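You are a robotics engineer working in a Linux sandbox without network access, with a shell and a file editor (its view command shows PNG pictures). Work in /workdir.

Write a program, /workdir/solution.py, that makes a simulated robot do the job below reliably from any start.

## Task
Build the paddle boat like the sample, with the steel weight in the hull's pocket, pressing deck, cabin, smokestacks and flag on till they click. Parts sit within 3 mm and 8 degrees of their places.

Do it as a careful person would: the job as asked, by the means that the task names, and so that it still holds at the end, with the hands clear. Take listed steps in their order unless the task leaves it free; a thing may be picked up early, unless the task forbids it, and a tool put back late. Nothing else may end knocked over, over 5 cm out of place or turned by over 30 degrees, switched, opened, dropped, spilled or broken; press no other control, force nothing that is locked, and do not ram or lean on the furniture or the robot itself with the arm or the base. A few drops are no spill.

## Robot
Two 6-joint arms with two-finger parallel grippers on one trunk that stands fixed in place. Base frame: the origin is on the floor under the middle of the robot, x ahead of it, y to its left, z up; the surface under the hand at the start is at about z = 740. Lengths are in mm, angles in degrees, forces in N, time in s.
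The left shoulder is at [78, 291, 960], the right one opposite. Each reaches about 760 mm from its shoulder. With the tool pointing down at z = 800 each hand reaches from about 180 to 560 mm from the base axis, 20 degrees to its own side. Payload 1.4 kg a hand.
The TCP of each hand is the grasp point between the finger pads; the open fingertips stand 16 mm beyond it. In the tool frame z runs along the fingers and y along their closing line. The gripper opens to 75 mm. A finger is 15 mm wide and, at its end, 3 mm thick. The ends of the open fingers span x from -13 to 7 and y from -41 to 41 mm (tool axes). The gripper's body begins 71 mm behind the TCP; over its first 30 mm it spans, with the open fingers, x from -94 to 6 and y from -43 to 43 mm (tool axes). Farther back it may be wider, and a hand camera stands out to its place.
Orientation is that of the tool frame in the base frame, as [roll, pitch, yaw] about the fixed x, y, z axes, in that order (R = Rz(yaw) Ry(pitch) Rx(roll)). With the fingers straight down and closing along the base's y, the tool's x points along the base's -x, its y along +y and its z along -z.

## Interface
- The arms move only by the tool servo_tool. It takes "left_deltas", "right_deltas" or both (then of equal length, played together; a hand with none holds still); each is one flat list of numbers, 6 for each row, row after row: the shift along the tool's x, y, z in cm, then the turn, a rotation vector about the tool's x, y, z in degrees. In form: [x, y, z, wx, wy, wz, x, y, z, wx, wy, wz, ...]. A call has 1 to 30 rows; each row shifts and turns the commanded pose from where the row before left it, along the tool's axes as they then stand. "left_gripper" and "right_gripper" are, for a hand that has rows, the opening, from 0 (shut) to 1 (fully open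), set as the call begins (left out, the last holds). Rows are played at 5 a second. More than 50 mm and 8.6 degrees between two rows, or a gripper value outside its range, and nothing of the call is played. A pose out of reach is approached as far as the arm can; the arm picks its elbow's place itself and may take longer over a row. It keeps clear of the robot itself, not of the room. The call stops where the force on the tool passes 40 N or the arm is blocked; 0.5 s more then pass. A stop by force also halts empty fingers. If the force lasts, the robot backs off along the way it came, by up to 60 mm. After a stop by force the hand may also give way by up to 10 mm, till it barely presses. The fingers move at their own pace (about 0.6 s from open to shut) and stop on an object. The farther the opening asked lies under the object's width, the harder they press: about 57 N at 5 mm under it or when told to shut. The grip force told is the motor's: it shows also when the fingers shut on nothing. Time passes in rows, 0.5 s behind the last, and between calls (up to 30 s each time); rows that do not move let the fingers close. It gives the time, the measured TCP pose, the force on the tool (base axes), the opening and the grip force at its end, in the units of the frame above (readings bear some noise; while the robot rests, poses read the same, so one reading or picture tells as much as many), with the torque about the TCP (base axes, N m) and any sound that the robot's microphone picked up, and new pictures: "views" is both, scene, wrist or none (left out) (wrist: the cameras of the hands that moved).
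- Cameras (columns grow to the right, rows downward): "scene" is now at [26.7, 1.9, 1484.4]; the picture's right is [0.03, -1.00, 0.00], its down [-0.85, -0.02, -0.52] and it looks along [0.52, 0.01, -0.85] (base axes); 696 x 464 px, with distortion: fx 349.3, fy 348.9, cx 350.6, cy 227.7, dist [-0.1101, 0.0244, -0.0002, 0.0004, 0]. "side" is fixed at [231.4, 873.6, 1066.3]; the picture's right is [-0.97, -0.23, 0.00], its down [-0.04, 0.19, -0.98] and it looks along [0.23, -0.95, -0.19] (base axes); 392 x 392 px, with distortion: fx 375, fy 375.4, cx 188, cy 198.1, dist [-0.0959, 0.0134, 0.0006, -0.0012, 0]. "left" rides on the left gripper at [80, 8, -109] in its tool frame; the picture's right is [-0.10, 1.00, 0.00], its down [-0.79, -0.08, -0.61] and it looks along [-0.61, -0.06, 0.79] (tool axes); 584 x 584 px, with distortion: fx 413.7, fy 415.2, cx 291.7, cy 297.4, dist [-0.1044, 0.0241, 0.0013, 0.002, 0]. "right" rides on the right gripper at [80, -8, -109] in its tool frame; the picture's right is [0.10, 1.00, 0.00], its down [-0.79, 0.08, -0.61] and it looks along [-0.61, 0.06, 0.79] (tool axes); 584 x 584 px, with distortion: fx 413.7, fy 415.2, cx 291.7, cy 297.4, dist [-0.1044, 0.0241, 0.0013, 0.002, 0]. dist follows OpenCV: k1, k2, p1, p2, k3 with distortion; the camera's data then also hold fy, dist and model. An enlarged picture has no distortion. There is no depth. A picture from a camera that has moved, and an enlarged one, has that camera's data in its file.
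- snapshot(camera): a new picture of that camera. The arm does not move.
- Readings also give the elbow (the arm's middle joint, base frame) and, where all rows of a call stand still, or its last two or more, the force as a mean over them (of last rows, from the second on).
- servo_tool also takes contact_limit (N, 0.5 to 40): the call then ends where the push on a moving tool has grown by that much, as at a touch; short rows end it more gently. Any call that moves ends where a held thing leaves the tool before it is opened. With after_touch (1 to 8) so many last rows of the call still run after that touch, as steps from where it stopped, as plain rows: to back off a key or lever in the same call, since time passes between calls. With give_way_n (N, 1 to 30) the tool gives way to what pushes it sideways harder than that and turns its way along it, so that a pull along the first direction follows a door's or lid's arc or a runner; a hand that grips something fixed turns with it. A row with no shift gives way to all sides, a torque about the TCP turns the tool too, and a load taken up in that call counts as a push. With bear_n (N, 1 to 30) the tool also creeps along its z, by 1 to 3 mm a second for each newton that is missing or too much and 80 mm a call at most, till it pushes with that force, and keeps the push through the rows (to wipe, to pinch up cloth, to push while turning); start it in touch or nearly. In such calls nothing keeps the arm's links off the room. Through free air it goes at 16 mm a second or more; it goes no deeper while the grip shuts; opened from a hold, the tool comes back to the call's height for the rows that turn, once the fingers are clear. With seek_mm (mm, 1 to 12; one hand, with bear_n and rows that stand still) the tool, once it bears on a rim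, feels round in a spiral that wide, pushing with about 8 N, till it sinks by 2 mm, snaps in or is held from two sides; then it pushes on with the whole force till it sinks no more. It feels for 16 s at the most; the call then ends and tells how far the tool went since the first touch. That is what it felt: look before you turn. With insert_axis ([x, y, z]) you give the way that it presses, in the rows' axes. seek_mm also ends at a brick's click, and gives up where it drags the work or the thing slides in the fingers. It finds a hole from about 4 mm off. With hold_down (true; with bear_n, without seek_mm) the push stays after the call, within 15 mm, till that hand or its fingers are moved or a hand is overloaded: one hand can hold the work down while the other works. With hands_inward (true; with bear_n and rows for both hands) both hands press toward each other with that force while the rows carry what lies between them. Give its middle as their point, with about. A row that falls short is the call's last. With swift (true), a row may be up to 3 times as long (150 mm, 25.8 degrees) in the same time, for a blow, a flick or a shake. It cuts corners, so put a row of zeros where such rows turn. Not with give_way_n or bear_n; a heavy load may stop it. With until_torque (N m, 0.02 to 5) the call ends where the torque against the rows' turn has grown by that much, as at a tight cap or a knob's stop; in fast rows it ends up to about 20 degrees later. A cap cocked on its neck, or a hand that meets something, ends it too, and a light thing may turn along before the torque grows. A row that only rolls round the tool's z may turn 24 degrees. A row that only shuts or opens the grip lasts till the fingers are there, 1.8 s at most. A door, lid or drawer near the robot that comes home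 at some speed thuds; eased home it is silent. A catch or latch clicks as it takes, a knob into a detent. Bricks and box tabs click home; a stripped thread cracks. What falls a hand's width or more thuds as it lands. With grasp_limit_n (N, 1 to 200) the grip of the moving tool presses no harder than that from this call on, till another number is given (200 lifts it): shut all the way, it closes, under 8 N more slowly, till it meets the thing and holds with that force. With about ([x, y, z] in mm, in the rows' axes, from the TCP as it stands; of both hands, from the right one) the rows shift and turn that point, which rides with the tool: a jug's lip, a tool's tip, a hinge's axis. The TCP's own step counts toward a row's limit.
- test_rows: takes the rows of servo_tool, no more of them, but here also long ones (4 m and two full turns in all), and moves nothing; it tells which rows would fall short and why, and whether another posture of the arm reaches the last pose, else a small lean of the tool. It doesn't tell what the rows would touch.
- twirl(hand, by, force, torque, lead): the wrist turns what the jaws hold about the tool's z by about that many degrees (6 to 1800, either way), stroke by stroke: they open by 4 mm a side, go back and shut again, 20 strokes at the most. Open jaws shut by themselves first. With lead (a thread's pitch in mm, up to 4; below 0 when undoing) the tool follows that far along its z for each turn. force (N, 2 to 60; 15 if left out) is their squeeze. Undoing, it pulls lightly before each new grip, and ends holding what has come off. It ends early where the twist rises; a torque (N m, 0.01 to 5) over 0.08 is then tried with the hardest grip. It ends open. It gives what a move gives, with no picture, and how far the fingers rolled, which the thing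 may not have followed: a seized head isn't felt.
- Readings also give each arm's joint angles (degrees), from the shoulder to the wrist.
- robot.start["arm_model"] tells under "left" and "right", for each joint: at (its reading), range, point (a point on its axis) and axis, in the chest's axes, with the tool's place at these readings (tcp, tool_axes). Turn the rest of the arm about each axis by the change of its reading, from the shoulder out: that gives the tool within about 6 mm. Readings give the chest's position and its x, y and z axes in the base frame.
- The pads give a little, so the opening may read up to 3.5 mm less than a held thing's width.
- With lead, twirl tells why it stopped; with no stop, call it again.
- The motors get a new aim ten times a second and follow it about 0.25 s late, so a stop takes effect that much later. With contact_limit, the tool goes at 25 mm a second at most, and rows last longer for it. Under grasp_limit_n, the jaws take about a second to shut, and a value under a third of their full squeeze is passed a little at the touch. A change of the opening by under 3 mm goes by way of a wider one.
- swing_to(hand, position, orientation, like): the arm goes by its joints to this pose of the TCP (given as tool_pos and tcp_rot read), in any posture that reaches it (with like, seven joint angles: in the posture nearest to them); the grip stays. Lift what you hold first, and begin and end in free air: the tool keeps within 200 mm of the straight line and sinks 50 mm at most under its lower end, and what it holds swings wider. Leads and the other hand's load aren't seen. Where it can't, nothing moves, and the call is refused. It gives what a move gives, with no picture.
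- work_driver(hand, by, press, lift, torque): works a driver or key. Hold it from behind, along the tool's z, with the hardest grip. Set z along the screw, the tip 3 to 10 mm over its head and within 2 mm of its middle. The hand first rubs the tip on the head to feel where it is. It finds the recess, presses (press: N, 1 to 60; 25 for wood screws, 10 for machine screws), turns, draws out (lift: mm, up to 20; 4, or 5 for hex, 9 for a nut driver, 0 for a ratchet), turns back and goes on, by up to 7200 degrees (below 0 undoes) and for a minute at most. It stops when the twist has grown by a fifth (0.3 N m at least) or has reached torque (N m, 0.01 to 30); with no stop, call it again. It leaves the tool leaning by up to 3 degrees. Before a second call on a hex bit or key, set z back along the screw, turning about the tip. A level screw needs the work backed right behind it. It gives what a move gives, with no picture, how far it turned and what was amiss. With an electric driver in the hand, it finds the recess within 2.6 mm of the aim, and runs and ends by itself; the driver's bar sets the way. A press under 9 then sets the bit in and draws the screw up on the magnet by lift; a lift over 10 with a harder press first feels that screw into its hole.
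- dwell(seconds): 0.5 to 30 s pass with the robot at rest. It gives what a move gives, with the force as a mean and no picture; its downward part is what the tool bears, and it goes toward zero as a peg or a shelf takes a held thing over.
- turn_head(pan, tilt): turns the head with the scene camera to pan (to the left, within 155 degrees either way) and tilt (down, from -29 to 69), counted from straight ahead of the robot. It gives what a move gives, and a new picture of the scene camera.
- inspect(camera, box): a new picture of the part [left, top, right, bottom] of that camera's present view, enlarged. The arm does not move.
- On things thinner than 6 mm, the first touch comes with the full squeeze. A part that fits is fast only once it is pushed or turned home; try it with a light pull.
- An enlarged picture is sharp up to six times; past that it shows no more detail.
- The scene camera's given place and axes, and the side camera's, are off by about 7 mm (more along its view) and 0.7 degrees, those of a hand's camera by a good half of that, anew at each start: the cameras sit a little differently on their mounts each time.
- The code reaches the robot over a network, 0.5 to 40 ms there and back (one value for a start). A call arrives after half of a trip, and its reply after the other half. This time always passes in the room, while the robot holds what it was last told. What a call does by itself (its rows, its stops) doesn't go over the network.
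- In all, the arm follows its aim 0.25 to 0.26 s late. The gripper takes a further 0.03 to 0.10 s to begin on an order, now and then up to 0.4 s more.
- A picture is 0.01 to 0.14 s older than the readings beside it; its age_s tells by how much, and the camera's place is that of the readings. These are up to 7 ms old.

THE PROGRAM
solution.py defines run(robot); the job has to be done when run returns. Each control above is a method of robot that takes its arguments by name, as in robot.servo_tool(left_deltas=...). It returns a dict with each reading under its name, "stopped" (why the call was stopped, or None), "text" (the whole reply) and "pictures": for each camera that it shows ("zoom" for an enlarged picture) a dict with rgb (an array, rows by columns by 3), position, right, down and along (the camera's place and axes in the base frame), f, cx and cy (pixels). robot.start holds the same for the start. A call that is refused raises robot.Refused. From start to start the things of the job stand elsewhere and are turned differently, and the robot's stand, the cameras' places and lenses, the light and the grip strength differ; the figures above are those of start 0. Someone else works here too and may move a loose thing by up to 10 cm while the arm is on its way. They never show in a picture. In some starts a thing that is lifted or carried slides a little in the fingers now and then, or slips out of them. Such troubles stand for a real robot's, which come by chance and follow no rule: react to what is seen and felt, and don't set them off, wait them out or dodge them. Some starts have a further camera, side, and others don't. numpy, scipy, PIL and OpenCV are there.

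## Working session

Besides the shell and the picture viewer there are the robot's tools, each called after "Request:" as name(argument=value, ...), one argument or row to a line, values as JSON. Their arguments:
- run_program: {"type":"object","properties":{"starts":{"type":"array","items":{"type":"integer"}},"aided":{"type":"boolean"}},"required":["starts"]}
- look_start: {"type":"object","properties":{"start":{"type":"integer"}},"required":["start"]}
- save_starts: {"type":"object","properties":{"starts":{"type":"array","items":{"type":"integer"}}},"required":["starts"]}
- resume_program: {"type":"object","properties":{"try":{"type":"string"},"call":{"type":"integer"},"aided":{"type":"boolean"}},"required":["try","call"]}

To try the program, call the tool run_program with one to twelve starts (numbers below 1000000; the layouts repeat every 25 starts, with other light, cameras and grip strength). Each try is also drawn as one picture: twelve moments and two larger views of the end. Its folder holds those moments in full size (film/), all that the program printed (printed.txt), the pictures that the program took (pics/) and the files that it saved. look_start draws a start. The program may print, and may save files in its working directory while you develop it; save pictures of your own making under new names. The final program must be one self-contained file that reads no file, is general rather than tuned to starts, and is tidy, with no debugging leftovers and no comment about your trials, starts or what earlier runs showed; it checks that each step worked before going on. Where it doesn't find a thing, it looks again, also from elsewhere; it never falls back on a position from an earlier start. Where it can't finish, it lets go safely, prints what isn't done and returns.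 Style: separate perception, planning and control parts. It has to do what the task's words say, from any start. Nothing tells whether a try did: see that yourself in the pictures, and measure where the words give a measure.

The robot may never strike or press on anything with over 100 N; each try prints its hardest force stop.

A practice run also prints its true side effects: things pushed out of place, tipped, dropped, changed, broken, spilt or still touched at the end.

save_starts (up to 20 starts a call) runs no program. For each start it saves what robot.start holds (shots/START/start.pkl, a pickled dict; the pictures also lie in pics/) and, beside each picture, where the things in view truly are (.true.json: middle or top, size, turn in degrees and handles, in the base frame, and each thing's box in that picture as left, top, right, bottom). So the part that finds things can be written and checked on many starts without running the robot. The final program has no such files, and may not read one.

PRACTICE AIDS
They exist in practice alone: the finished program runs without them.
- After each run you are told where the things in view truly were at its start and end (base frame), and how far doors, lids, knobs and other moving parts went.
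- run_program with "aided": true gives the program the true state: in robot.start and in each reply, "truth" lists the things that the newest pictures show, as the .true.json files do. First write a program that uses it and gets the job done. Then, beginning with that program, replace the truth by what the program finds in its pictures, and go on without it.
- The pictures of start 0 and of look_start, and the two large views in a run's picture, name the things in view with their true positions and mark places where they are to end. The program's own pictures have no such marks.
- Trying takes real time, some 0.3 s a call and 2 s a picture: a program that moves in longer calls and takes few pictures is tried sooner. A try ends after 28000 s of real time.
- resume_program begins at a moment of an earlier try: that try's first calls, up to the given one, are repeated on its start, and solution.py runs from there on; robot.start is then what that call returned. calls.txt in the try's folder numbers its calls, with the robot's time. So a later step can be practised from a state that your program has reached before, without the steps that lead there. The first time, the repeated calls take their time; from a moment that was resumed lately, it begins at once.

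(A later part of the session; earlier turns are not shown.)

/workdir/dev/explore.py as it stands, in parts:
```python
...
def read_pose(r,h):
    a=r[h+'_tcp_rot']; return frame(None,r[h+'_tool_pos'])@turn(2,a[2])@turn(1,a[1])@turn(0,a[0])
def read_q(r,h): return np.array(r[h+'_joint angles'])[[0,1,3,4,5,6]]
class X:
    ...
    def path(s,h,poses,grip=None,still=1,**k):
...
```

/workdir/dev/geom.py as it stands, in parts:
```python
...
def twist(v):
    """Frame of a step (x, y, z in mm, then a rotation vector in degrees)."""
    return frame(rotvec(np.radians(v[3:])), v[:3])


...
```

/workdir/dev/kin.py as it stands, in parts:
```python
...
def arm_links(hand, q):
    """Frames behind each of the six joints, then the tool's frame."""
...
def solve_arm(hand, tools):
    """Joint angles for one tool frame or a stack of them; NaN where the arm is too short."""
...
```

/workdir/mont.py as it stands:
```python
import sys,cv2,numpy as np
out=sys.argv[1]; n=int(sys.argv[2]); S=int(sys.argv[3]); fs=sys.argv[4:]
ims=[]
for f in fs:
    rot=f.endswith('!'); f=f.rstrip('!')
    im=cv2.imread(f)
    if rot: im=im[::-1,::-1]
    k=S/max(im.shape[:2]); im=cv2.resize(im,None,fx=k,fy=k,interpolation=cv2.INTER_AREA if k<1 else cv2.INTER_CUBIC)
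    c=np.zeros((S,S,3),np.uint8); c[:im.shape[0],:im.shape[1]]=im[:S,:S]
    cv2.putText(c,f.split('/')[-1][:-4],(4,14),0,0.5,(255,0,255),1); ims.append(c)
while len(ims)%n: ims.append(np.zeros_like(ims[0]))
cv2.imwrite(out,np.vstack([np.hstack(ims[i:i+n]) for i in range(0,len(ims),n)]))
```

```bash
cd /workdir; head -85 runs/004_start0/printed.txt | cut -c1-260; ls runs/004_start0/pics | grep png | tr '\n' ' '
```

```text
go (array([-2.8, -2.7,  3.2]), array([-0.4,  0.1, -0. ]))
dwell (array([-2.8, -2.7,  3. ]), array([-0.4,  0.1, -0. ]))
0 1 [468.   97.8 833.1] [-3.  -2.2  3.1] [-0.4 -0.  -0. ] [-1.0, 0.6, 0.6]
0 1 [468.8  98.6 832.6] [-3.2 -1.4  2.6] [-0.3 -0.   0. ] [-6.9, 3.3, 1.0]
0 1 [471.4  97.7 832.6] [-1.6 -2.3  2.6] [-0.5 -0.3 -0. ] [-5.0, 3.4, -0.4]
0 1 [472.2  97.4 833.2] [-1.8 -2.6  3.2] [-0.5 -0.4  0.1] [-5.1, 2.7, -0.1]
0 1 [473.8  98.1 833.8] [-1.2 -1.9  3.8] [-0.5 -0.4  0.1] [-7.5, 3.5, -0.4]
0 1 [475.2  97.9 833.4] [-0.8 -2.1  3.4] [-0.5 -0.5  0.1] [-9.1, 3.0, -0.4]
0 -1 [475.3  97.8 833.5] [ 0.3 -2.2  3.5] [-0.5 -0.5  0.1] [-4.5, 2.3, 0.2]
0 -1 [475.5  97.9 833.8] [ 1.5 -2.1  3.8] [-0.5 -0.5  0.1] [1.5, -1.6, 0.6]
0 -1 [475.3  97.6 833.7] [ 2.3 -2.4  3.7] [-0.5 -0.5  0.1] [1.3, -0.8, 2.1]
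0 -1 [473.2  98.4 832. ] [ 1.2 -1.6  2. ] [-0.3 -0.1  0. ] [2.3, -2.0, 0.6]
0 -1 [471.8  98.8 830.9] [ 0.8 -1.2  0.9] [-0.2  0.1 -0.1] [2.8, -1.3, 0.5]
0 -1 [469.2 100.1 827.8] [-0.8  0.1 -2.2] [ 0.   0.5 -0. ] [4.1, -1.6, 0.4]
0 -1 [467.3 100.2 826.3] [-1.7  0.2 -3.7] [ 0.1  0.7 -0.1] [6.8, -3.9, -0.7]
0 -1 [466.  100.9 824.5] [-2.   0.9 -5.5] [ 0.2  0.9 -0. ] [4.6, -2.2, 0.0]
0 -1 [465.8 100.6 825. ] [-1.2  0.6 -5. ] [ 0.2  0.9 -0.1] [5.0, -2.3, -0.7]
0 -1 [465.5 100.4 824.8] [-0.5  0.4 -5.2] [ 0.2  0.9 -0.1] [4.8, -2.3, -0.9]
1 1 [464.7 100.8 825.5] [-1.3 -0.2 -4.5] [ 0.2  0.9 -0.1] [7.0, -3.2, 0.7]
1 1 [464.3 102.  825.1] [-1.7  0.  -4.9] [ 0.2  0.9 -0. ] [5.4, -2.6, 0.2]
1 1 [463.7 102.9 825.7] [-2.3 -0.1 -4.3] [ 0.2  0.9 -0. ] [8.3, -3.3, -0.7]
1 1 [463.4 103.4 824.4] [-2.6 -0.6 -5.6] [0.2 1.  0.1] [5.2, -2.3, -0.1]
1 1 [463.2 104.  824.7] [-2.8 -1.  -5.3] [0.2 1.  0.1] [0.8, -0.9, -1.9]
1 1 [463.6 105.1 825.1] [-2.4 -0.9 -4.9] [0.2 0.9 0.1] [4.6, -3.5, -0.7]
1 -1 [463.5 105.  824.9] [-2.5  0.  -5.1] [0.2 0.9 0.1] [2.0, -1.9, -0.9]
1 -1 [463.4 104.6 824.9] [-2.6  0.6 -5.1] [0.2 0.9 0.1] [1.5, -0.3, -0.5]
1 -1 [463.3 104.2 825. ] [-2.7  1.2 -5. ] [ 0.2  0.9 -0. ] [1.3, -1.1, -0.3]
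1 -1 [463.1 103.7 825. ] [-2.9  1.7 -5. ] [ 0.2  0.9 -0. ] [0.8, -0.2, -1.6]
1 -1 [463.1 103.3 824.8] [-2.9  2.3 -5.2] [ 0.2  0.9 -0.1] [0.9, 0.1, -0.8]
1 -1 [462.9 102.9 824.8] [-3.1  2.9 -5.2] [ 0.2  0.9 -0.1] [-1.0, 0.2, -0.8]
1 -1 [462.7 102.3 825.2] [-3.3  3.3 -4.8] [ 0.2  0.9 -0.2] [-2.3, 2.5, -1.7]
1 -1 [463.2 101.2 825.8] [-2.8  3.2 -4.2] [ 0.1  0.7 -0.3] [-1.2, 0.9, -1.5]
1 -1 [464.   99.6 826.8] [-2.   2.6 -3.2] [ 0.   0.5 -0.3] [-2.6, 1.8, -0.9]
1 -1 [465.1  97.4 828.3] [-0.9  1.4 -1.7] [-0.2  0.2 -0.4] [-4.2, 1.9, -0.5]
2 1 [465.6  97.1 829.3] [-0.4  1.1 -1.7] [-0.2  0.2 -0.4] [0.2, 0.3, -1.0]
2 1 [464.7  97.4 829.3] [-1.3  1.4 -2.7] [-0.1  0.3 -0.3] [-4.3, 2.8, -0.6]
2 1 [464.6  97.4 829.5] [-1.4  1.4 -3.5] [-0.1  0.4 -0.3] [-2.9, 1.3, -0.3]
2 1 [465.1  97.4 831.2] [-0.9  1.4 -2.8] [-0.1  0.4 -0.3] [-3.1, 1.7, -1.1]
2 1 [465.1  97.4 831.3] [-0.9  1.4 -3.7] [-0.1  0.4 -0.3] [-2.5, 2.0, -1.1]
2 1 [465.   97.4 831.9] [-1.   1.4 -4.1] [-0.1  0.4 -0.3] [-1.4, 1.5, -0.4]
2 -1 [465.1  97.4 831.9] [-0.9  1.4 -3.1] [-0.1  0.4 -0.3] [0.4, -0.2, -0.6]
2 -1 [465.1  97.4 831.8] [-0.9  1.4 -2.2] [-0.1  0.4 -0.3] [0.7, 0.2, -0.3]
2 -1 [465.1  97.4 831.7] [-0.9  1.4 -1.3] [-0.1  0.4 -0.3] [0.4, 0.3, -0.5]
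2 -1 [465.2  97.3 831.6] [-0.8  1.3 -0.4] [-0.1  0.4 -0.3] [1.7, -0.7, 0.6]
2 -1 [465.7  96.7 831.4] [-0.3  0.7  0.4] [-0.2  0.3 -0.4] [-1.6, 1.3, 0.6]
2 -1 [466.2  96.5 831.4] [0.2 0.5 1.4] [-0.2  0.2 -0.4] [1.3, -1.1, 0.9]
2 -1 [466.2  96.8 830.3] [0.2 0.8 1.3] [-0.2  0.1 -0.4] [2.9, -0.4, 1.6]
2 -1 [465.5  97.  829.1] [-0.5  1.   1.1] [-0.2  0.1 -0.4] [2.5, -0.9, -0.1]
2 -1 [465.5  97.1 829. ] [-0.5  1.1  2. ] [-0.2  0.1 -0.4] [0.5, 0.7, 1.2]
2 -1 [466.3  96.8 829. ] [0.3 0.8 3. ] [-0.3  0.  -0.3] [0.7, 0.2, 1.4]
skip left [475, 56, 766] 0 0 [27.49   nan   nan   nan 90.   27.49]
left [475, 56, 766] [-1.6  0.6 -3.8] [ 0.6  1.  -0.5] [ 34.2  36.3  85.5  42.6 100.9  32.1]
left [475, 56, 766] [-1.9 -0.9  3.5] [ 0.1 -0.6 -0.9] [25.5 52.1 52.2 75.3 90.3 84.6]
skip left [475, 56, 766] 100 10 [ 30.95  56.99  45.15  84.45  97.54 131.39]
left [475, 56, 766] [-1.5  3.6 -6.2] [0.7 0.9 0.7] [ 30.5  50.6  56.2  65.6  85.4 -28.5]
left [475, 56, 766] [ 0.6 -1.7  0. ] [ 0.  -0.3  0.2] [ 30.   50.5  56.9  68.8  80.8 -69.5]
left [475, 56, 766] [-0.8  1.  -4.4] [ 0.4  0.9 -0.7] [ 40.3  25.2 112.   15.5 111.2  34.2]
left [465, 232, 768] [-0.9  0.4  2.8] [ 0.2 -0.6  0.2] [ 8.3 49.5 62.2 67.8 90.3  8.5]
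left [465, 232, 768] [ 0.6  1.  -3.1] [ 0.1  0.9 -0.1] [ 12.1  13.7 126.6  11.2  95.9  10.6]
left [465, 232, 768] [-2.  -1.8  3.7] [-0.6 -0.5 -0.8] [10.4 33.  89.1 55.4 99.3 79.4]
left [465, 232, 768] [ 0.   0.5 -0.1] [0.6 0.3 0.3] [  9.   33.4  89.5  52.7  81.8 -60.4]
left [408, 253, 770] [ 0.1 -1.1  2.3] [-0.4 -0.5 -0.8] [ 6.6 35.3 86.3 57.8 89.6  5.8]
left [408, 253, 770] [ 0.2 -0.2 -1.6] [ 0.1  0.8 -0.2] [ 10.5   1.  140.4   9.9  95.1   9. ]
left [408, 253, 770] [-2.1 -1.3  1.4] [-0.3 -0.3 -0.7] [  8.7  21.1 107.2  49.3  99.5  77.8]
   >> None ['the left forearm leant on something, up to 37 N', 'hardest press of base, trunk or arm so far: 37 N']
left [591, 246, 764] [-52.6   1.3  22.6] [ 1.3 10.1 -0.1] [ 6.6 53.8 51.4 70.1 91.8  6.3]
   >> None ['the left forearm leant on something, up to 36 N', 'hardest press of base, trunk or arm so far: 37 N']
left [591, 246, 764] [ 0.6  1.9 -4. ] [-0.2  0.6  0.3] [  7.3  30.1 106.1   9.6  94.2   6.4]
   >> None ['the left forearm leant on something, up to 24 N', 'hardest press of base, trunk or arm so far: 37 N']
left [591, 246, 764] [-31.6   3.6  16.6] [ 0.7  5.5 -0.8] [ 10.2  54.8  50.4  69.8 106.9  57.7]
   >> stopped in row 14 (left hand): the arm was blocked (forearm on something outside); the commanded pose is now the measured one ['the left forearm leant on something, up to 27 N', 'hardest press of base, trunk or arm so far: 37 N', 'stops so far: 1', 'stop
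left [591, 246, 764] [0. 0. 0.] [0. 0. 0.] [  9.1  52.9  55.   64.6  78.5 -36.5]
   >> None ['hardest press of base, trunk or arm so far: 37 N', 'stops so far: 1']
left [375, 105, 757] [ 4.3 -2.2 -6.1] [-0.4  0.1  0.1] [27.1 40.9 82.2 56.8 89.6 27.2]
   >> None ['hardest press of base, trunk or arm so far: 37 N', 'stops so far: 1']
left [375, 105, 757] [ 4.8 -2.4 -6.4] [ 0.3 -0.1  0.1] [ 41.4  12.7 131.3  12.7 109.5  37.3]
   >> None ['hardest press of base, trunk or arm so far: 37 N', 'stops so far: 1']
left [358, 34, 757] [ 5.1 -2.5  0.9] [-0.3 -1.8 -0.3] [36.5 44.3 74.4 59.7 90.8 36.2]
   >> None ['left hand out of reach, approached as far as the arm can: row 2 (row 2: the arm would meet the other arm; short by 13.0 mm and 6.0 degrees)', 'hardest press of base, trunk or arm so far: 37 N', 'stops so far: 1']
left [358, 34, 757] [0. 0. 0.] [0. 0. 0.] [41.1 38.2 87.8 47.8 97.3 40. ]
   >> None ['hardest press of base, trunk or arm so far: 37 N', 'stops so far: 1']
   >> None ['hardest press of base, trunk or arm so far: 37 N', 'stops so far: 1']
right [342, -89, 765] [0.  2.9 6.3] [ 0.3 -1.   0. ] [31.8 33.2 89.8 56.  90.3 31.8]
   >> None ['hardest press of base, trunk or arm so far: 37 N', 'stops so far: 1']
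right [342, -89, 765] [ 0.4  0.3 -0.8] [-0.3  0.8 -0. ] [ 48.1   8.  132.5  19.2 111.4  44.2]
000_left.png 000_right.png 000_scene.png 000_side.png 059_zoom.png 061_zoom.png 064_zoom.png 066_zoom.png 069_zoom.png 071_zoom.png 073_zoom.png 076_zoom.png 078_zoom.png 081_zoom.png 083_zoom.png 085_zoom.png 088_zoom.png 090_zoom.png 092_zoom.png 095_zoom.png 097_zoom.png 099_zoom.png 102_zoom.png 104_zoom.png 107_zoom.png 110_zoom.png 112_zoom.png 114_zoom.png 117_zoom.png 119_zoom.png 121_zoom.png 124_zoom.png 126_zoom.png 129_zoom.png 131_zoom.png 133_zoom.png 134_zoom.png 135_zoom.png 136_zoom.png 
```

```bash
cd /workdir; ls runs/004_start0/film; sed -n 72,84p runs/004_start0/calls.txt; python3 - <<'EOF'
import sys;sys.path.insert(0,'/workdir/dev')
from explore import *
np.set_printoptions(precision=1,suppress=True)
log=pickle.load(open('/workdir/runs/004_start0/log.pkl','rb'))
for i,(n,k,r) in enumerate(log):
    if n=='servo_tool' and 55<i<90:
        L=arm_links('left',read_q(r,'left'))
        print(i,r['time_s'],'elbow',L[2][:3,3],'j4',L[3][:3,3],'j5',L[4][:3,3],'tcp',L[6][:3,3],r['left_contact_force'],'leant' in r['text'])
EOF
python3 mont.py v/a.png 3 600 shots/0/pics/000_side.png shots/22/pics/000_side.png shots/17/pics/000_side.png shots/15/pics/000_side.png runs/004_start0/film/07*.png runs/004_start0/film/08*.png
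```

```text
00_0s.png
01_11s.png
02_17s.png
03_28s.png
04_38s.png
05_50s.png
06_56s.png
07_69s.png
08_81s.png
09_94s.png
10_100s.png
11_112s.png
72 64.0 s inspect
73 66.8 s servo_tool
74 66.8 s inspect
75 69.3 s servo_tool
76 69.3 s inspect
77 70.6 s servo_tool
78 70.6 s inspect
79 72.7 s servo_tool
80 72.7 s inspect
81 76.0 s servo_tool
82 76.0 s inspect
83 78.1 s servo_tool
84 78.1 s inspect
57 46.4 elbow [ 253.7  188.1 1127.9] j4 [ 471.7   62.3 1111.9] j5 [ 476.    59.8 1038.1] tcp [479.5  74.1 866.7] [-4.7, 2.5, -0.5] False
59 49.9 elbow [ 161.   214.4 1198.9] j4 [ 321.5   78.2 1059.9] j5 [347.4  56.3 994.1] tcp [404.1  56.8 831.7] [1.6, -1.0, 0.0] False
61 51.6 elbow [ 278.4  268.1 1131.5] j4 [ 525.6  232.1 1096.6] j5 [ 526.3  232.  1022.6] tcp [483.8 232.5 855.9] [-8.2, 1.2, -1.3] False
63 53.1 elbow [ 140.7  282.7 1216.5] j4 [ 338.9  240.2 1066.3] j5 [ 373.4  232.8 1001.3] tcp [415.7 233.  834.5] [4.6, -0.4, -0.3] False
65 55.7 elbow [ 221.1  270.4 1181.4] j4 [ 456.6  227.2 1102. ] j5 [ 459.8  226.6 1028.1] tcp [456.3 211.2 856.8] [-6.4, 0.6, -0.5] False
67 60.0 elbow [ 223.3  274.1 1180.4] j4 [ 458.7  236.9 1097.7] j5 [ 464.3  236.  1023.9] tcp [458.  251.3 852.7] [1.7, -0.3, 0.5] False
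69 62.5 elbow [ 231.4  280.2 1175.5] j4 [ 469.9  252.6 1098.2] j5 [ 470.7  252.5 1024.2] tcp [428.3 251.7 857.5] [-5.2, 0.5, -0.7] False
71 64.0 elbow [  84.2  295.5 1224. ] j4 [ 280.6  259.1 1069.9] j5 [ 315.5  252.6 1005. ] tcp [358.  252.8 838.3] [4.0, -0.1, -0.2] False
73 66.8 elbow [ 173.7  282.6 1206.3] j4 [ 400.5  247.9 1101.5] j5 [ 403.6  247.4 1027.6] tcp [399.2 232.9 856.2] [-4.7, 1.4, 0.8] False
75 69.3 elbow [ 291.5  273.2 1115.9] j4 [ 542.   244.2 1109.6] j5 [ 548.   243.5 1035.8] tcp [518.3 247.4 866.4] [-22.7, 1.4, 3.0] True
77 70.6 elbow [ 211.2  280.6 1188.4] j4 [ 422.3  253.6 1053.1] j5 [463.6 248.3 991.9] tcp [521.3 248.3 829.8] [6.4, -1.3, -2.1] True
79 72.7 elbow [ 292.   258.3 1112.2] j4 [ 540.2  213.6 1105.8] j5 [ 546.5  212.5 1032.1] tcp [540.3 226.5 860.8] [-21.4, 3.3, 0.1] True
81 76.0 elbow [ 287.7  263.5 1119.2] j4 [ 536.1  223.7 1101. ] j5 [ 545.6  222.2 1027.7] tcp [531.5 216.9 856.3] [4.6, -1.5, 0.3] True
83 78.1 elbow [ 231.7  212.1 1159.5] j4 [ 443.6  103.7 1076. ] j5 [ 443.7  103.7 1002. ] tcp [399.4 102.4 835.8] [5.2, -2.0, -1.0] False
85 79.6 elbow [ 118.5  248.4 1217.5] j4 [ 263.   121.1 1054.6] j5 [284.9 101.7 986.6] tcp [330.1 102.4 820.6] [4.5, -3.4, -0.6] False
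87 81.1 elbow [ 224.3  178.4 1148.9] j4 [ 420.2   33.5 1083.9] j5 [ 421.9   32.2 1009.9] tcp [383.   31.6 842.4] [-6.1, 4.0, 0.3] False
89 82.0 elbow [ 198.1  179.5 1167.5] j4 [ 374.   26. 1072.] j5 [380.1  20.8 998.4] tcp [364.   25.6 827.2] [2.1, -2.1, 0.3] False
```

View /workdir/v/a.png

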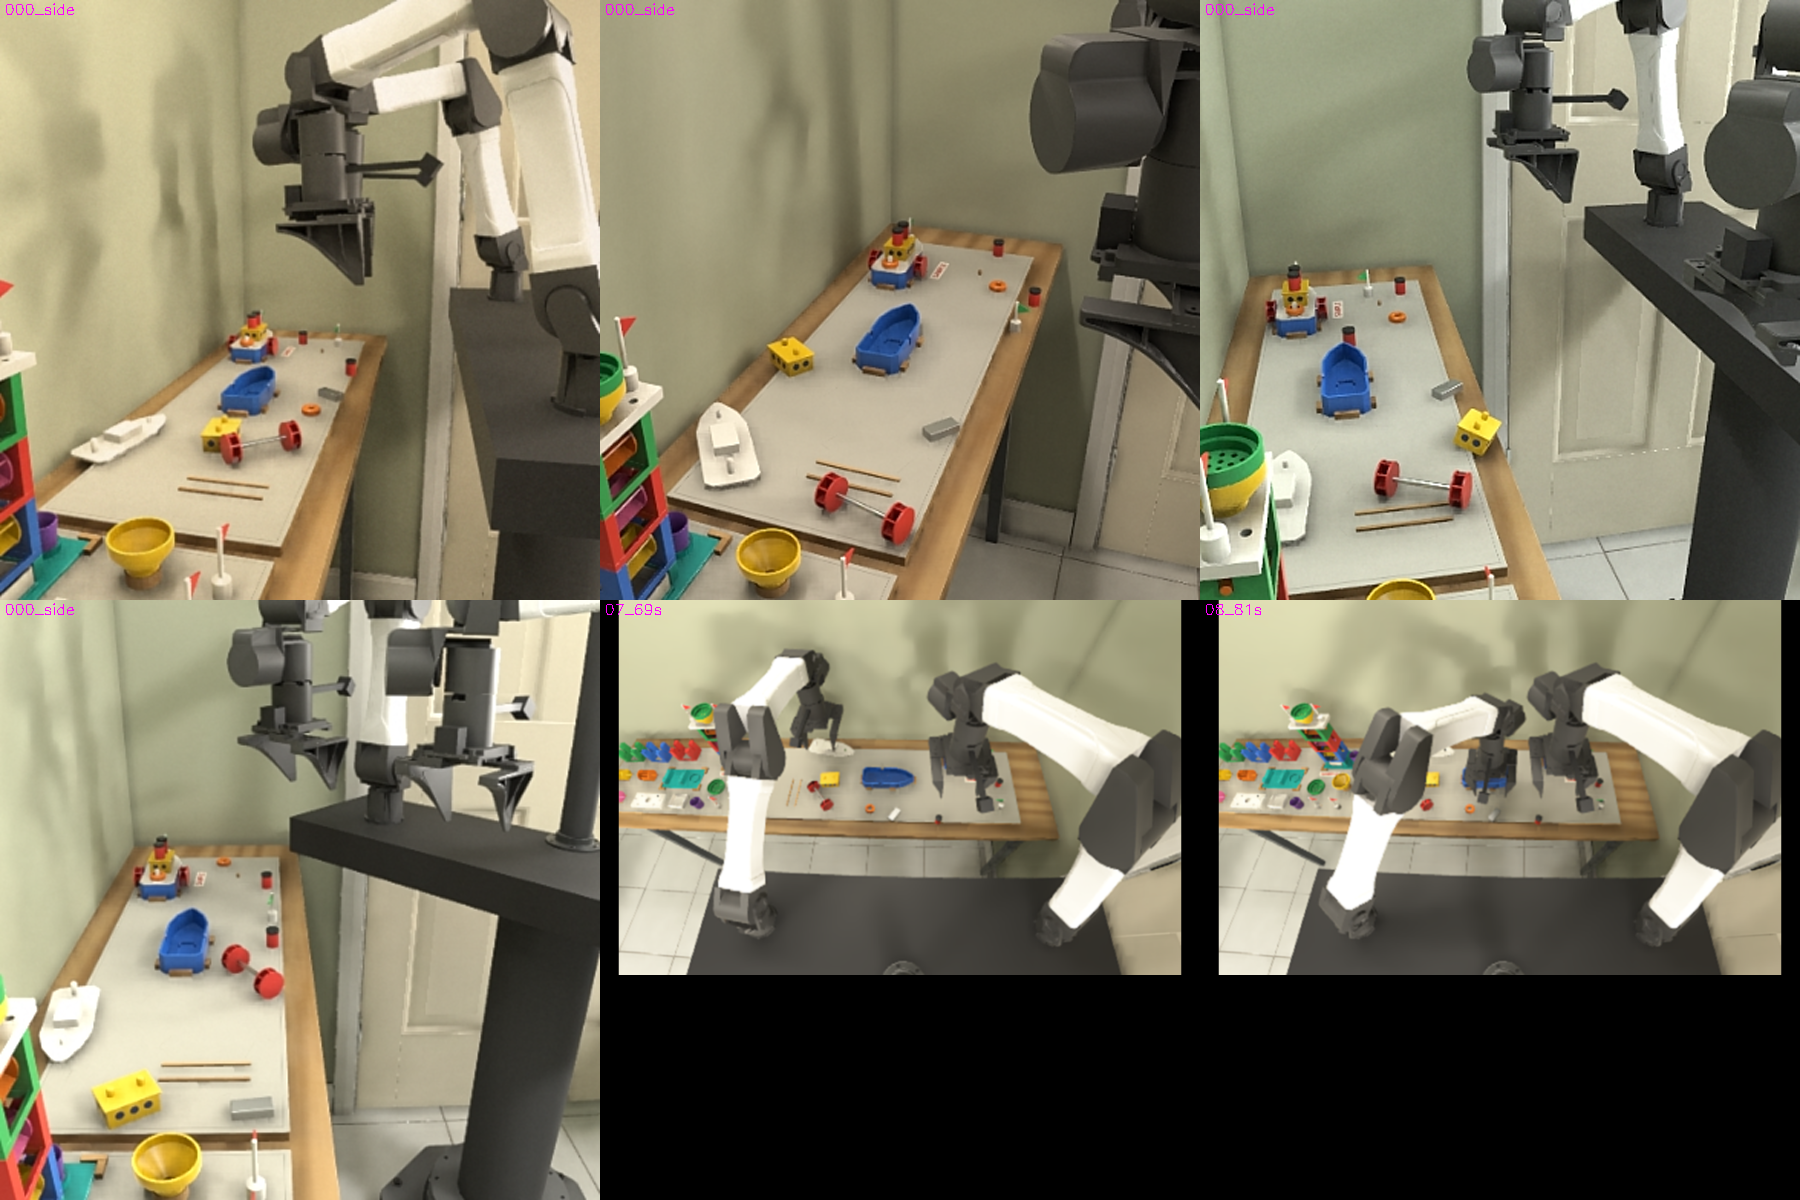

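```bash
cd /workdir; python3 - <<'EOF'
import sys;sys.path.insert(0,'/workdir/dev')
from explore import *
np.set_printoptions(precision=2,suppress=True,linewidth=200)
log=pickle.load(open('/workdir/runs/004_start0/log.pkl','rb'))
c=read_pose(log[0][2],'left');q0=None
for i,(n,k,r) in enumerate(log[:74]):
    if n=='servo_tool' and 'left_deltas' in k:
        for v in np.reshape(k['left_deltas'],(-1,6)): c=c@twist(np.r_[v[:3]*10,v[3:]])
        qc=solve_arm('left',c);qm=solve_arm('left',read_pose(r,'left'))
        if q0 is None:q0=qc
        if i<36 or i>50: print(i,'cmd',qc-q0,'meas',qm-q0,'lag',qc-qm)
EOF
P=runs/004_start0/pics; python3 mont.py v/a.png 3 584 $P/059_zoom.png! $P/061_zoom.png! $P/064_zoom.png! $P/071_zoom.png! $P/073_zoom.png! $P/076_zoom.png! $P/081_zoom.png! $P/085_zoom.png! $P/090_zoom.png!
```

```text
1 cmd [0. 0. 0. 0. 0. 0.] meas [ 0.31 -0.6   0.29  0.28 -0.31  0.4 ] lag [-0.31  0.6  -0.29 -0.28  0.31 -0.4 ]
3 cmd [-0.06  0.2  -0.35  0.14 -0.01 -0.05] meas [ 0.23 -0.57  0.26  0.17 -0.28  0.3 ] lag [-0.28  0.77 -0.61 -0.03  0.27 -0.36]
4 cmd [-0.11  0.4  -0.71  0.29 -0.03 -0.11] meas [ 0.13 -0.41  0.11  0.2  -0.22  0.21] lag [-0.24  0.82 -0.81  0.09  0.19 -0.31]
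5 cmd [-0.16  0.61 -1.06  0.44 -0.04 -0.16] meas [ 0.07 -0.13 -0.36  0.02 -0.28  0.11] lag [-0.23  0.74 -0.71  0.42  0.25 -0.27]
6 cmd [-0.22  0.81 -1.42  0.59 -0.05 -0.21] meas [ 0.08 -0.06 -0.61  0.13 -0.21  0.2 ] lag [-0.29  0.87 -0.81  0.46  0.16 -0.42]
7 cmd [-0.27  1.02 -1.78  0.73 -0.06 -0.27] meas [-0.09  0.15 -1.12  0.41 -0.26  0.04] lag [-0.18  0.87 -0.66  0.33  0.19 -0.31]
8 cmd [-0.33  1.22 -2.14  0.89 -0.08 -0.32] meas [-0.13  0.4  -1.46  0.4  -0.22 -0.01] lag [-0.2   0.82 -0.69  0.49  0.15 -0.31]
9 cmd [-0.27  1.02 -1.78  0.73 -0.06 -0.27] meas [-0.12  0.42 -1.52  0.44 -0.22 -0.  ] lag [-0.15  0.59 -0.26  0.3   0.16 -0.27]
10 cmd [-0.22  0.81 -1.42  0.59 -0.05 -0.21] meas [-0.15  0.43 -1.61  0.51 -0.23 -0.02] lag [-0.07  0.38  0.19  0.07  0.17 -0.19]
11 cmd [-0.16  0.61 -1.06  0.44 -0.04 -0.16] meas [-0.1   0.43 -1.58  0.49 -0.21  0.02] lag [-0.06  0.18  0.52 -0.06  0.18 -0.18]
12 cmd [-0.11  0.4  -0.71  0.29 -0.03 -0.11] meas [-0.08  0.46 -1.27  0.59 -0.22 -0.  ] lag [-0.03 -0.06  0.56 -0.3   0.2  -0.11]
13 cmd [-0.06  0.2  -0.35  0.14 -0.01 -0.05] meas [-0.05  0.42 -0.96  0.53 -0.23 -0.04] lag [-0.01 -0.22  0.6  -0.39  0.22 -0.01]
14 cmd [ 0. -0.  0.  0.  0.  0.] meas [-0.05  0.42 -0.24  0.27 -0.22  0.  ] lag [ 0.05 -0.42  0.24 -0.27  0.22 -0.  ]
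15 cmd [ 0.06 -0.2   0.35 -0.14  0.01  0.05] meas [ 0.04  0.35  0.23  0.09 -0.22  0.02] lag [ 0.01 -0.55  0.12 -0.24  0.23  0.03]
16 cmd [ 0.11 -0.4   0.7  -0.29  0.03  0.11] meas [ 0.04  0.37  0.62 -0.09 -0.22  0.04] lag [ 0.07 -0.77  0.08 -0.2   0.24  0.07]
17 cmd [ 0.17 -0.6   1.05 -0.43  0.04  0.16] meas [ 0.08  0.31  0.59 -0.01 -0.23 -0.02] lag [ 0.08 -0.91  0.46 -0.41  0.27  0.18]
18 cmd [ 0.22 -0.8   1.39 -0.57  0.05  0.22] meas [ 0.12  0.29  0.68 -0.07 -0.22  0.02] lag [ 0.1  -1.09  0.71 -0.49  0.27  0.2 ]
19 cmd [ 0.11 -0.9   1.57 -0.66  0.03  0.11] meas [ 0.12  0.04  0.96 -0.1  -0.22  0.02] lag [-0.01 -0.94  0.61 -0.56  0.25  0.09]
20 cmd [-0.01 -1.    1.74 -0.74 -0.   -0.01] meas [ 0.01 -0.13  1.35 -0.32 -0.22  0.01] lag [-0.01 -0.87  0.4  -0.42  0.22 -0.01]
21 cmd [-0.12 -1.1   1.92 -0.83 -0.03 -0.12] meas [-0.06 -0.39  1.65 -0.38 -0.24 -0.06] lag [-0.06 -0.71  0.27 -0.46  0.21 -0.06]
22 cmd [-0.23 -1.2   2.09 -0.92 -0.05 -0.23] meas [-0.12 -0.31  1.82 -0.53 -0.27 -0.01] lag [-0.11 -0.89  0.28 -0.39  0.22 -0.22]
23 cmd [-0.35 -1.3   2.27 -1.01 -0.08 -0.34] meas [-0.18 -0.43  1.96 -0.56 -0.29 -0.07] lag [-0.17 -0.87  0.3  -0.45  0.2  -0.27]
24 cmd [-0.46 -1.4   2.44 -1.09 -0.11 -0.45] meas [-0.31 -0.57  2.12 -0.68 -0.27 -0.2 ] lag [-0.15 -0.82  0.31 -0.41  0.16 -0.25]
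25 cmd [-0.35 -1.3   2.27 -1.01 -0.08 -0.34] meas [-0.29 -0.57  2.16 -0.72 -0.27 -0.19] lag [-0.06 -0.73  0.1  -0.28  0.19 -0.15]
26 cmd [-0.23 -1.2   2.09 -0.92 -0.05 -0.23] meas [-0.24 -0.55  2.13 -0.7  -0.26 -0.14] lag [ 0.01 -0.65 -0.03 -0.22  0.2  -0.09]
27 cmd [-0.12 -1.1   1.92 -0.83 -0.03 -0.12] meas [-0.19 -0.54  2.09 -0.67 -0.27 -0.19] lag [ 0.07 -0.56 -0.17 -0.16  0.24  0.07]
28 cmd [-0.01 -1.    1.74 -0.74 -0.   -0.01] meas [-0.12 -0.53  2.07 -0.66 -0.25 -0.12] lag [ 0.12 -0.47 -0.32 -0.09  0.25  0.11]
29 cmd [ 0.11 -0.9   1.57 -0.66  0.03  0.11] meas [-0.08 -0.48  2.02 -0.67 -0.26 -0.17] lag [ 0.18 -0.42 -0.46  0.02  0.29  0.28]
30 cmd [ 0.22 -0.8   1.39 -0.57  0.05  0.22] meas [-0.02 -0.47  2.02 -0.67 -0.25 -0.11] lag [ 0.24 -0.32 -0.63  0.1   0.3   0.33]
31 cmd [ 0.34 -0.7   1.21 -0.48  0.08  0.33] meas [ 0.06 -0.49  1.95 -0.58 -0.26 -0.13] lag [ 0.27 -0.21 -0.74  0.1   0.33  0.46]
32 cmd [ 0.45 -0.59  1.03 -0.39  0.1   0.44] meas [ 0.16 -0.53  1.9  -0.7  -0.24 -0.06] lag [ 0.29 -0.06 -0.86  0.31  0.35  0.5 ]
33 cmd [ 0.56 -0.49  0.85 -0.3   0.13  0.55] meas [ 0.3  -0.5   1.61 -0.66 -0.21  0.05] lag [ 0.27  0.01 -0.76  0.36  0.35  0.5 ]
34 cmd [ 0.68 -0.39  0.67 -0.21  0.16  0.66] meas [ 0.47 -0.5   1.28 -0.66 -0.23  0.18] lag [ 0.21  0.12 -0.61  0.45  0.38  0.49]
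35 cmd [ 0.68 -0.46  0.56 -0.02  0.16  0.66] meas [ 0.47 -0.45  0.95 -0.38 -0.23  0.18] lag [ 0.2  -0.01 -0.38  0.36  0.38  0.48]
51 cmd [ 8.13 -7.33  6.63 -2.52  4.55  7.27] meas [ 8.14 -6.46  5.95 -1.66  4.33  6.82] lag [-0.01 -0.88  0.68 -0.86  0.22  0.46]
53 cmd [ -0.81  10.27 -28.17  31.43  -6.52  59.97] meas [ -0.48   9.24 -27.15  30.91  -6.17  59.39] lag [-0.32  1.03 -1.02  0.53 -0.35  0.58]
55 cmd [  4.68   7.18 -23.52  21.13 -11.4  -54.17] meas [  4.44   7.86 -23.31  21.36 -11.14 -53.7 ] lag [ 0.23 -0.68 -0.21 -0.23 -0.26 -0.47]
57 cmd [  3.8    7.67 -22.29  24.73 -15.92 -95.14] meas [  4.01   7.77 -22.46  24.5  -15.71 -94.79] lag [-0.21 -0.1   0.17  0.23 -0.22 -0.35]
59 cmd [ 14.47 -18.25  32.79 -29.04  15.35   9.72] meas [ 14.24 -17.56  32.58 -28.85  14.68   8.95] lag [ 0.23 -0.69  0.21 -0.19  0.67  0.77]
61 cmd [-17.78   7.87 -18.54  24.21  -6.52 -17.01] meas [-17.73   6.77 -17.3   23.5   -6.24 -16.76] lag [-0.05  1.1  -1.24  0.71 -0.29 -0.25]
63 cmd [-13.66 -30.14  47.91 -33.66  -0.37 -14.5 ] meas [-13.92 -29.12  47.12 -33.01  -0.61 -14.72] lag [ 0.26 -1.02  0.79 -0.65  0.24  0.22]
65 cmd [-15.74  -8.56   8.58  11.82   3.33  54.89] meas [-15.65  -9.7    9.56  11.24   2.79  54.16] lag [-0.09  1.14 -0.98  0.58  0.54  0.72]
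67 cmd [-17.18  -9.77  10.59   7.85 -15.27 -86.03] meas [-17.02  -9.38  10.02   8.4  -14.67 -85.63] lag [-0.16 -0.39  0.57 -0.55 -0.6  -0.4 ]
69 cmd [-19.53  -6.79   6.43  13.9   -6.52 -18.75] meas [-19.43  -7.41   6.8   13.6   -6.87 -19.46] lag [-0.09  0.61 -0.37  0.29  0.35  0.71]
71 cmd [-15.51 -42.58  61.62 -35.08  -1.28 -16.12] meas [-15.54 -41.76  60.93 -34.42  -1.42 -16.24] lag [ 0.03 -0.82  0.69 -0.66  0.14  0.13]
73 cmd [-17.45 -20.94  27.01   5.47   3.28  53.15] meas [-17.32 -21.71  27.76   5.05   2.98  52.62] lag [-0.13  0.76 -0.76  0.43  0.3   0.53]
```

View /workdir/v/a.png

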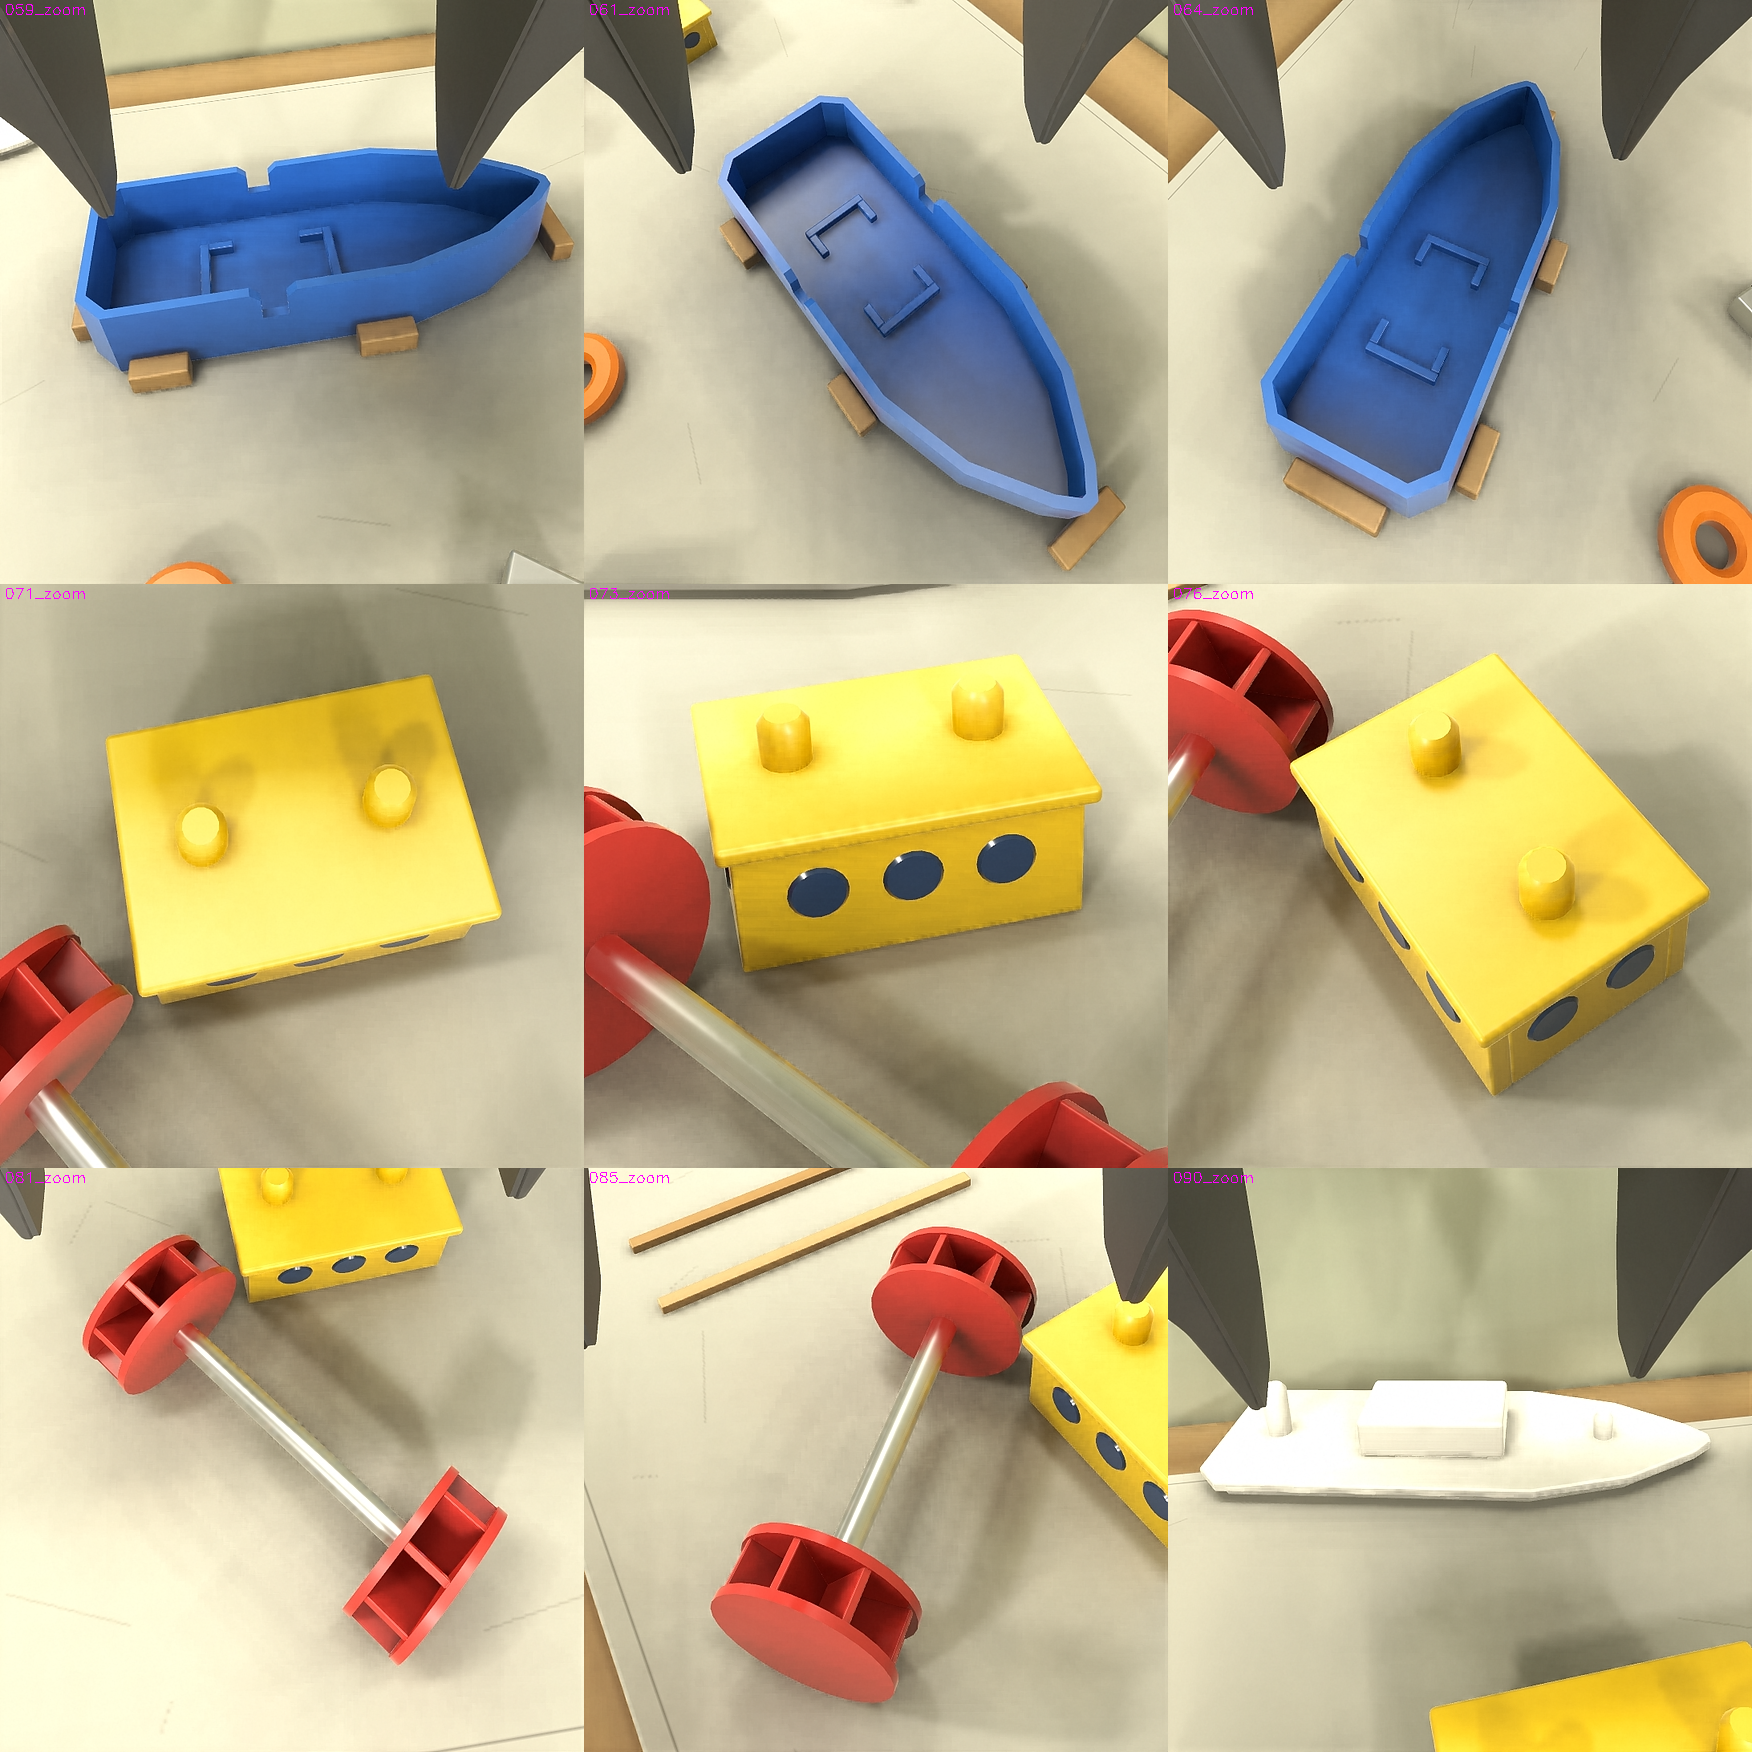

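```bash
cd /workdir; P=runs/004_start0/pics; python3 mont.py v/a.png 4 480 $P/088_zoom.png! $P/092_zoom.png! $P/099_zoom.png! $P/102_zoom.png! $P/107_zoom.png! $P/110_zoom.png! $P/114_zoom.png! $P/117_zoom.png! $P/121_zoom.png! $P/124_zoom.png! $P/126_zoom.png! $P/134_zoom.png
```

```text
(no output)
```

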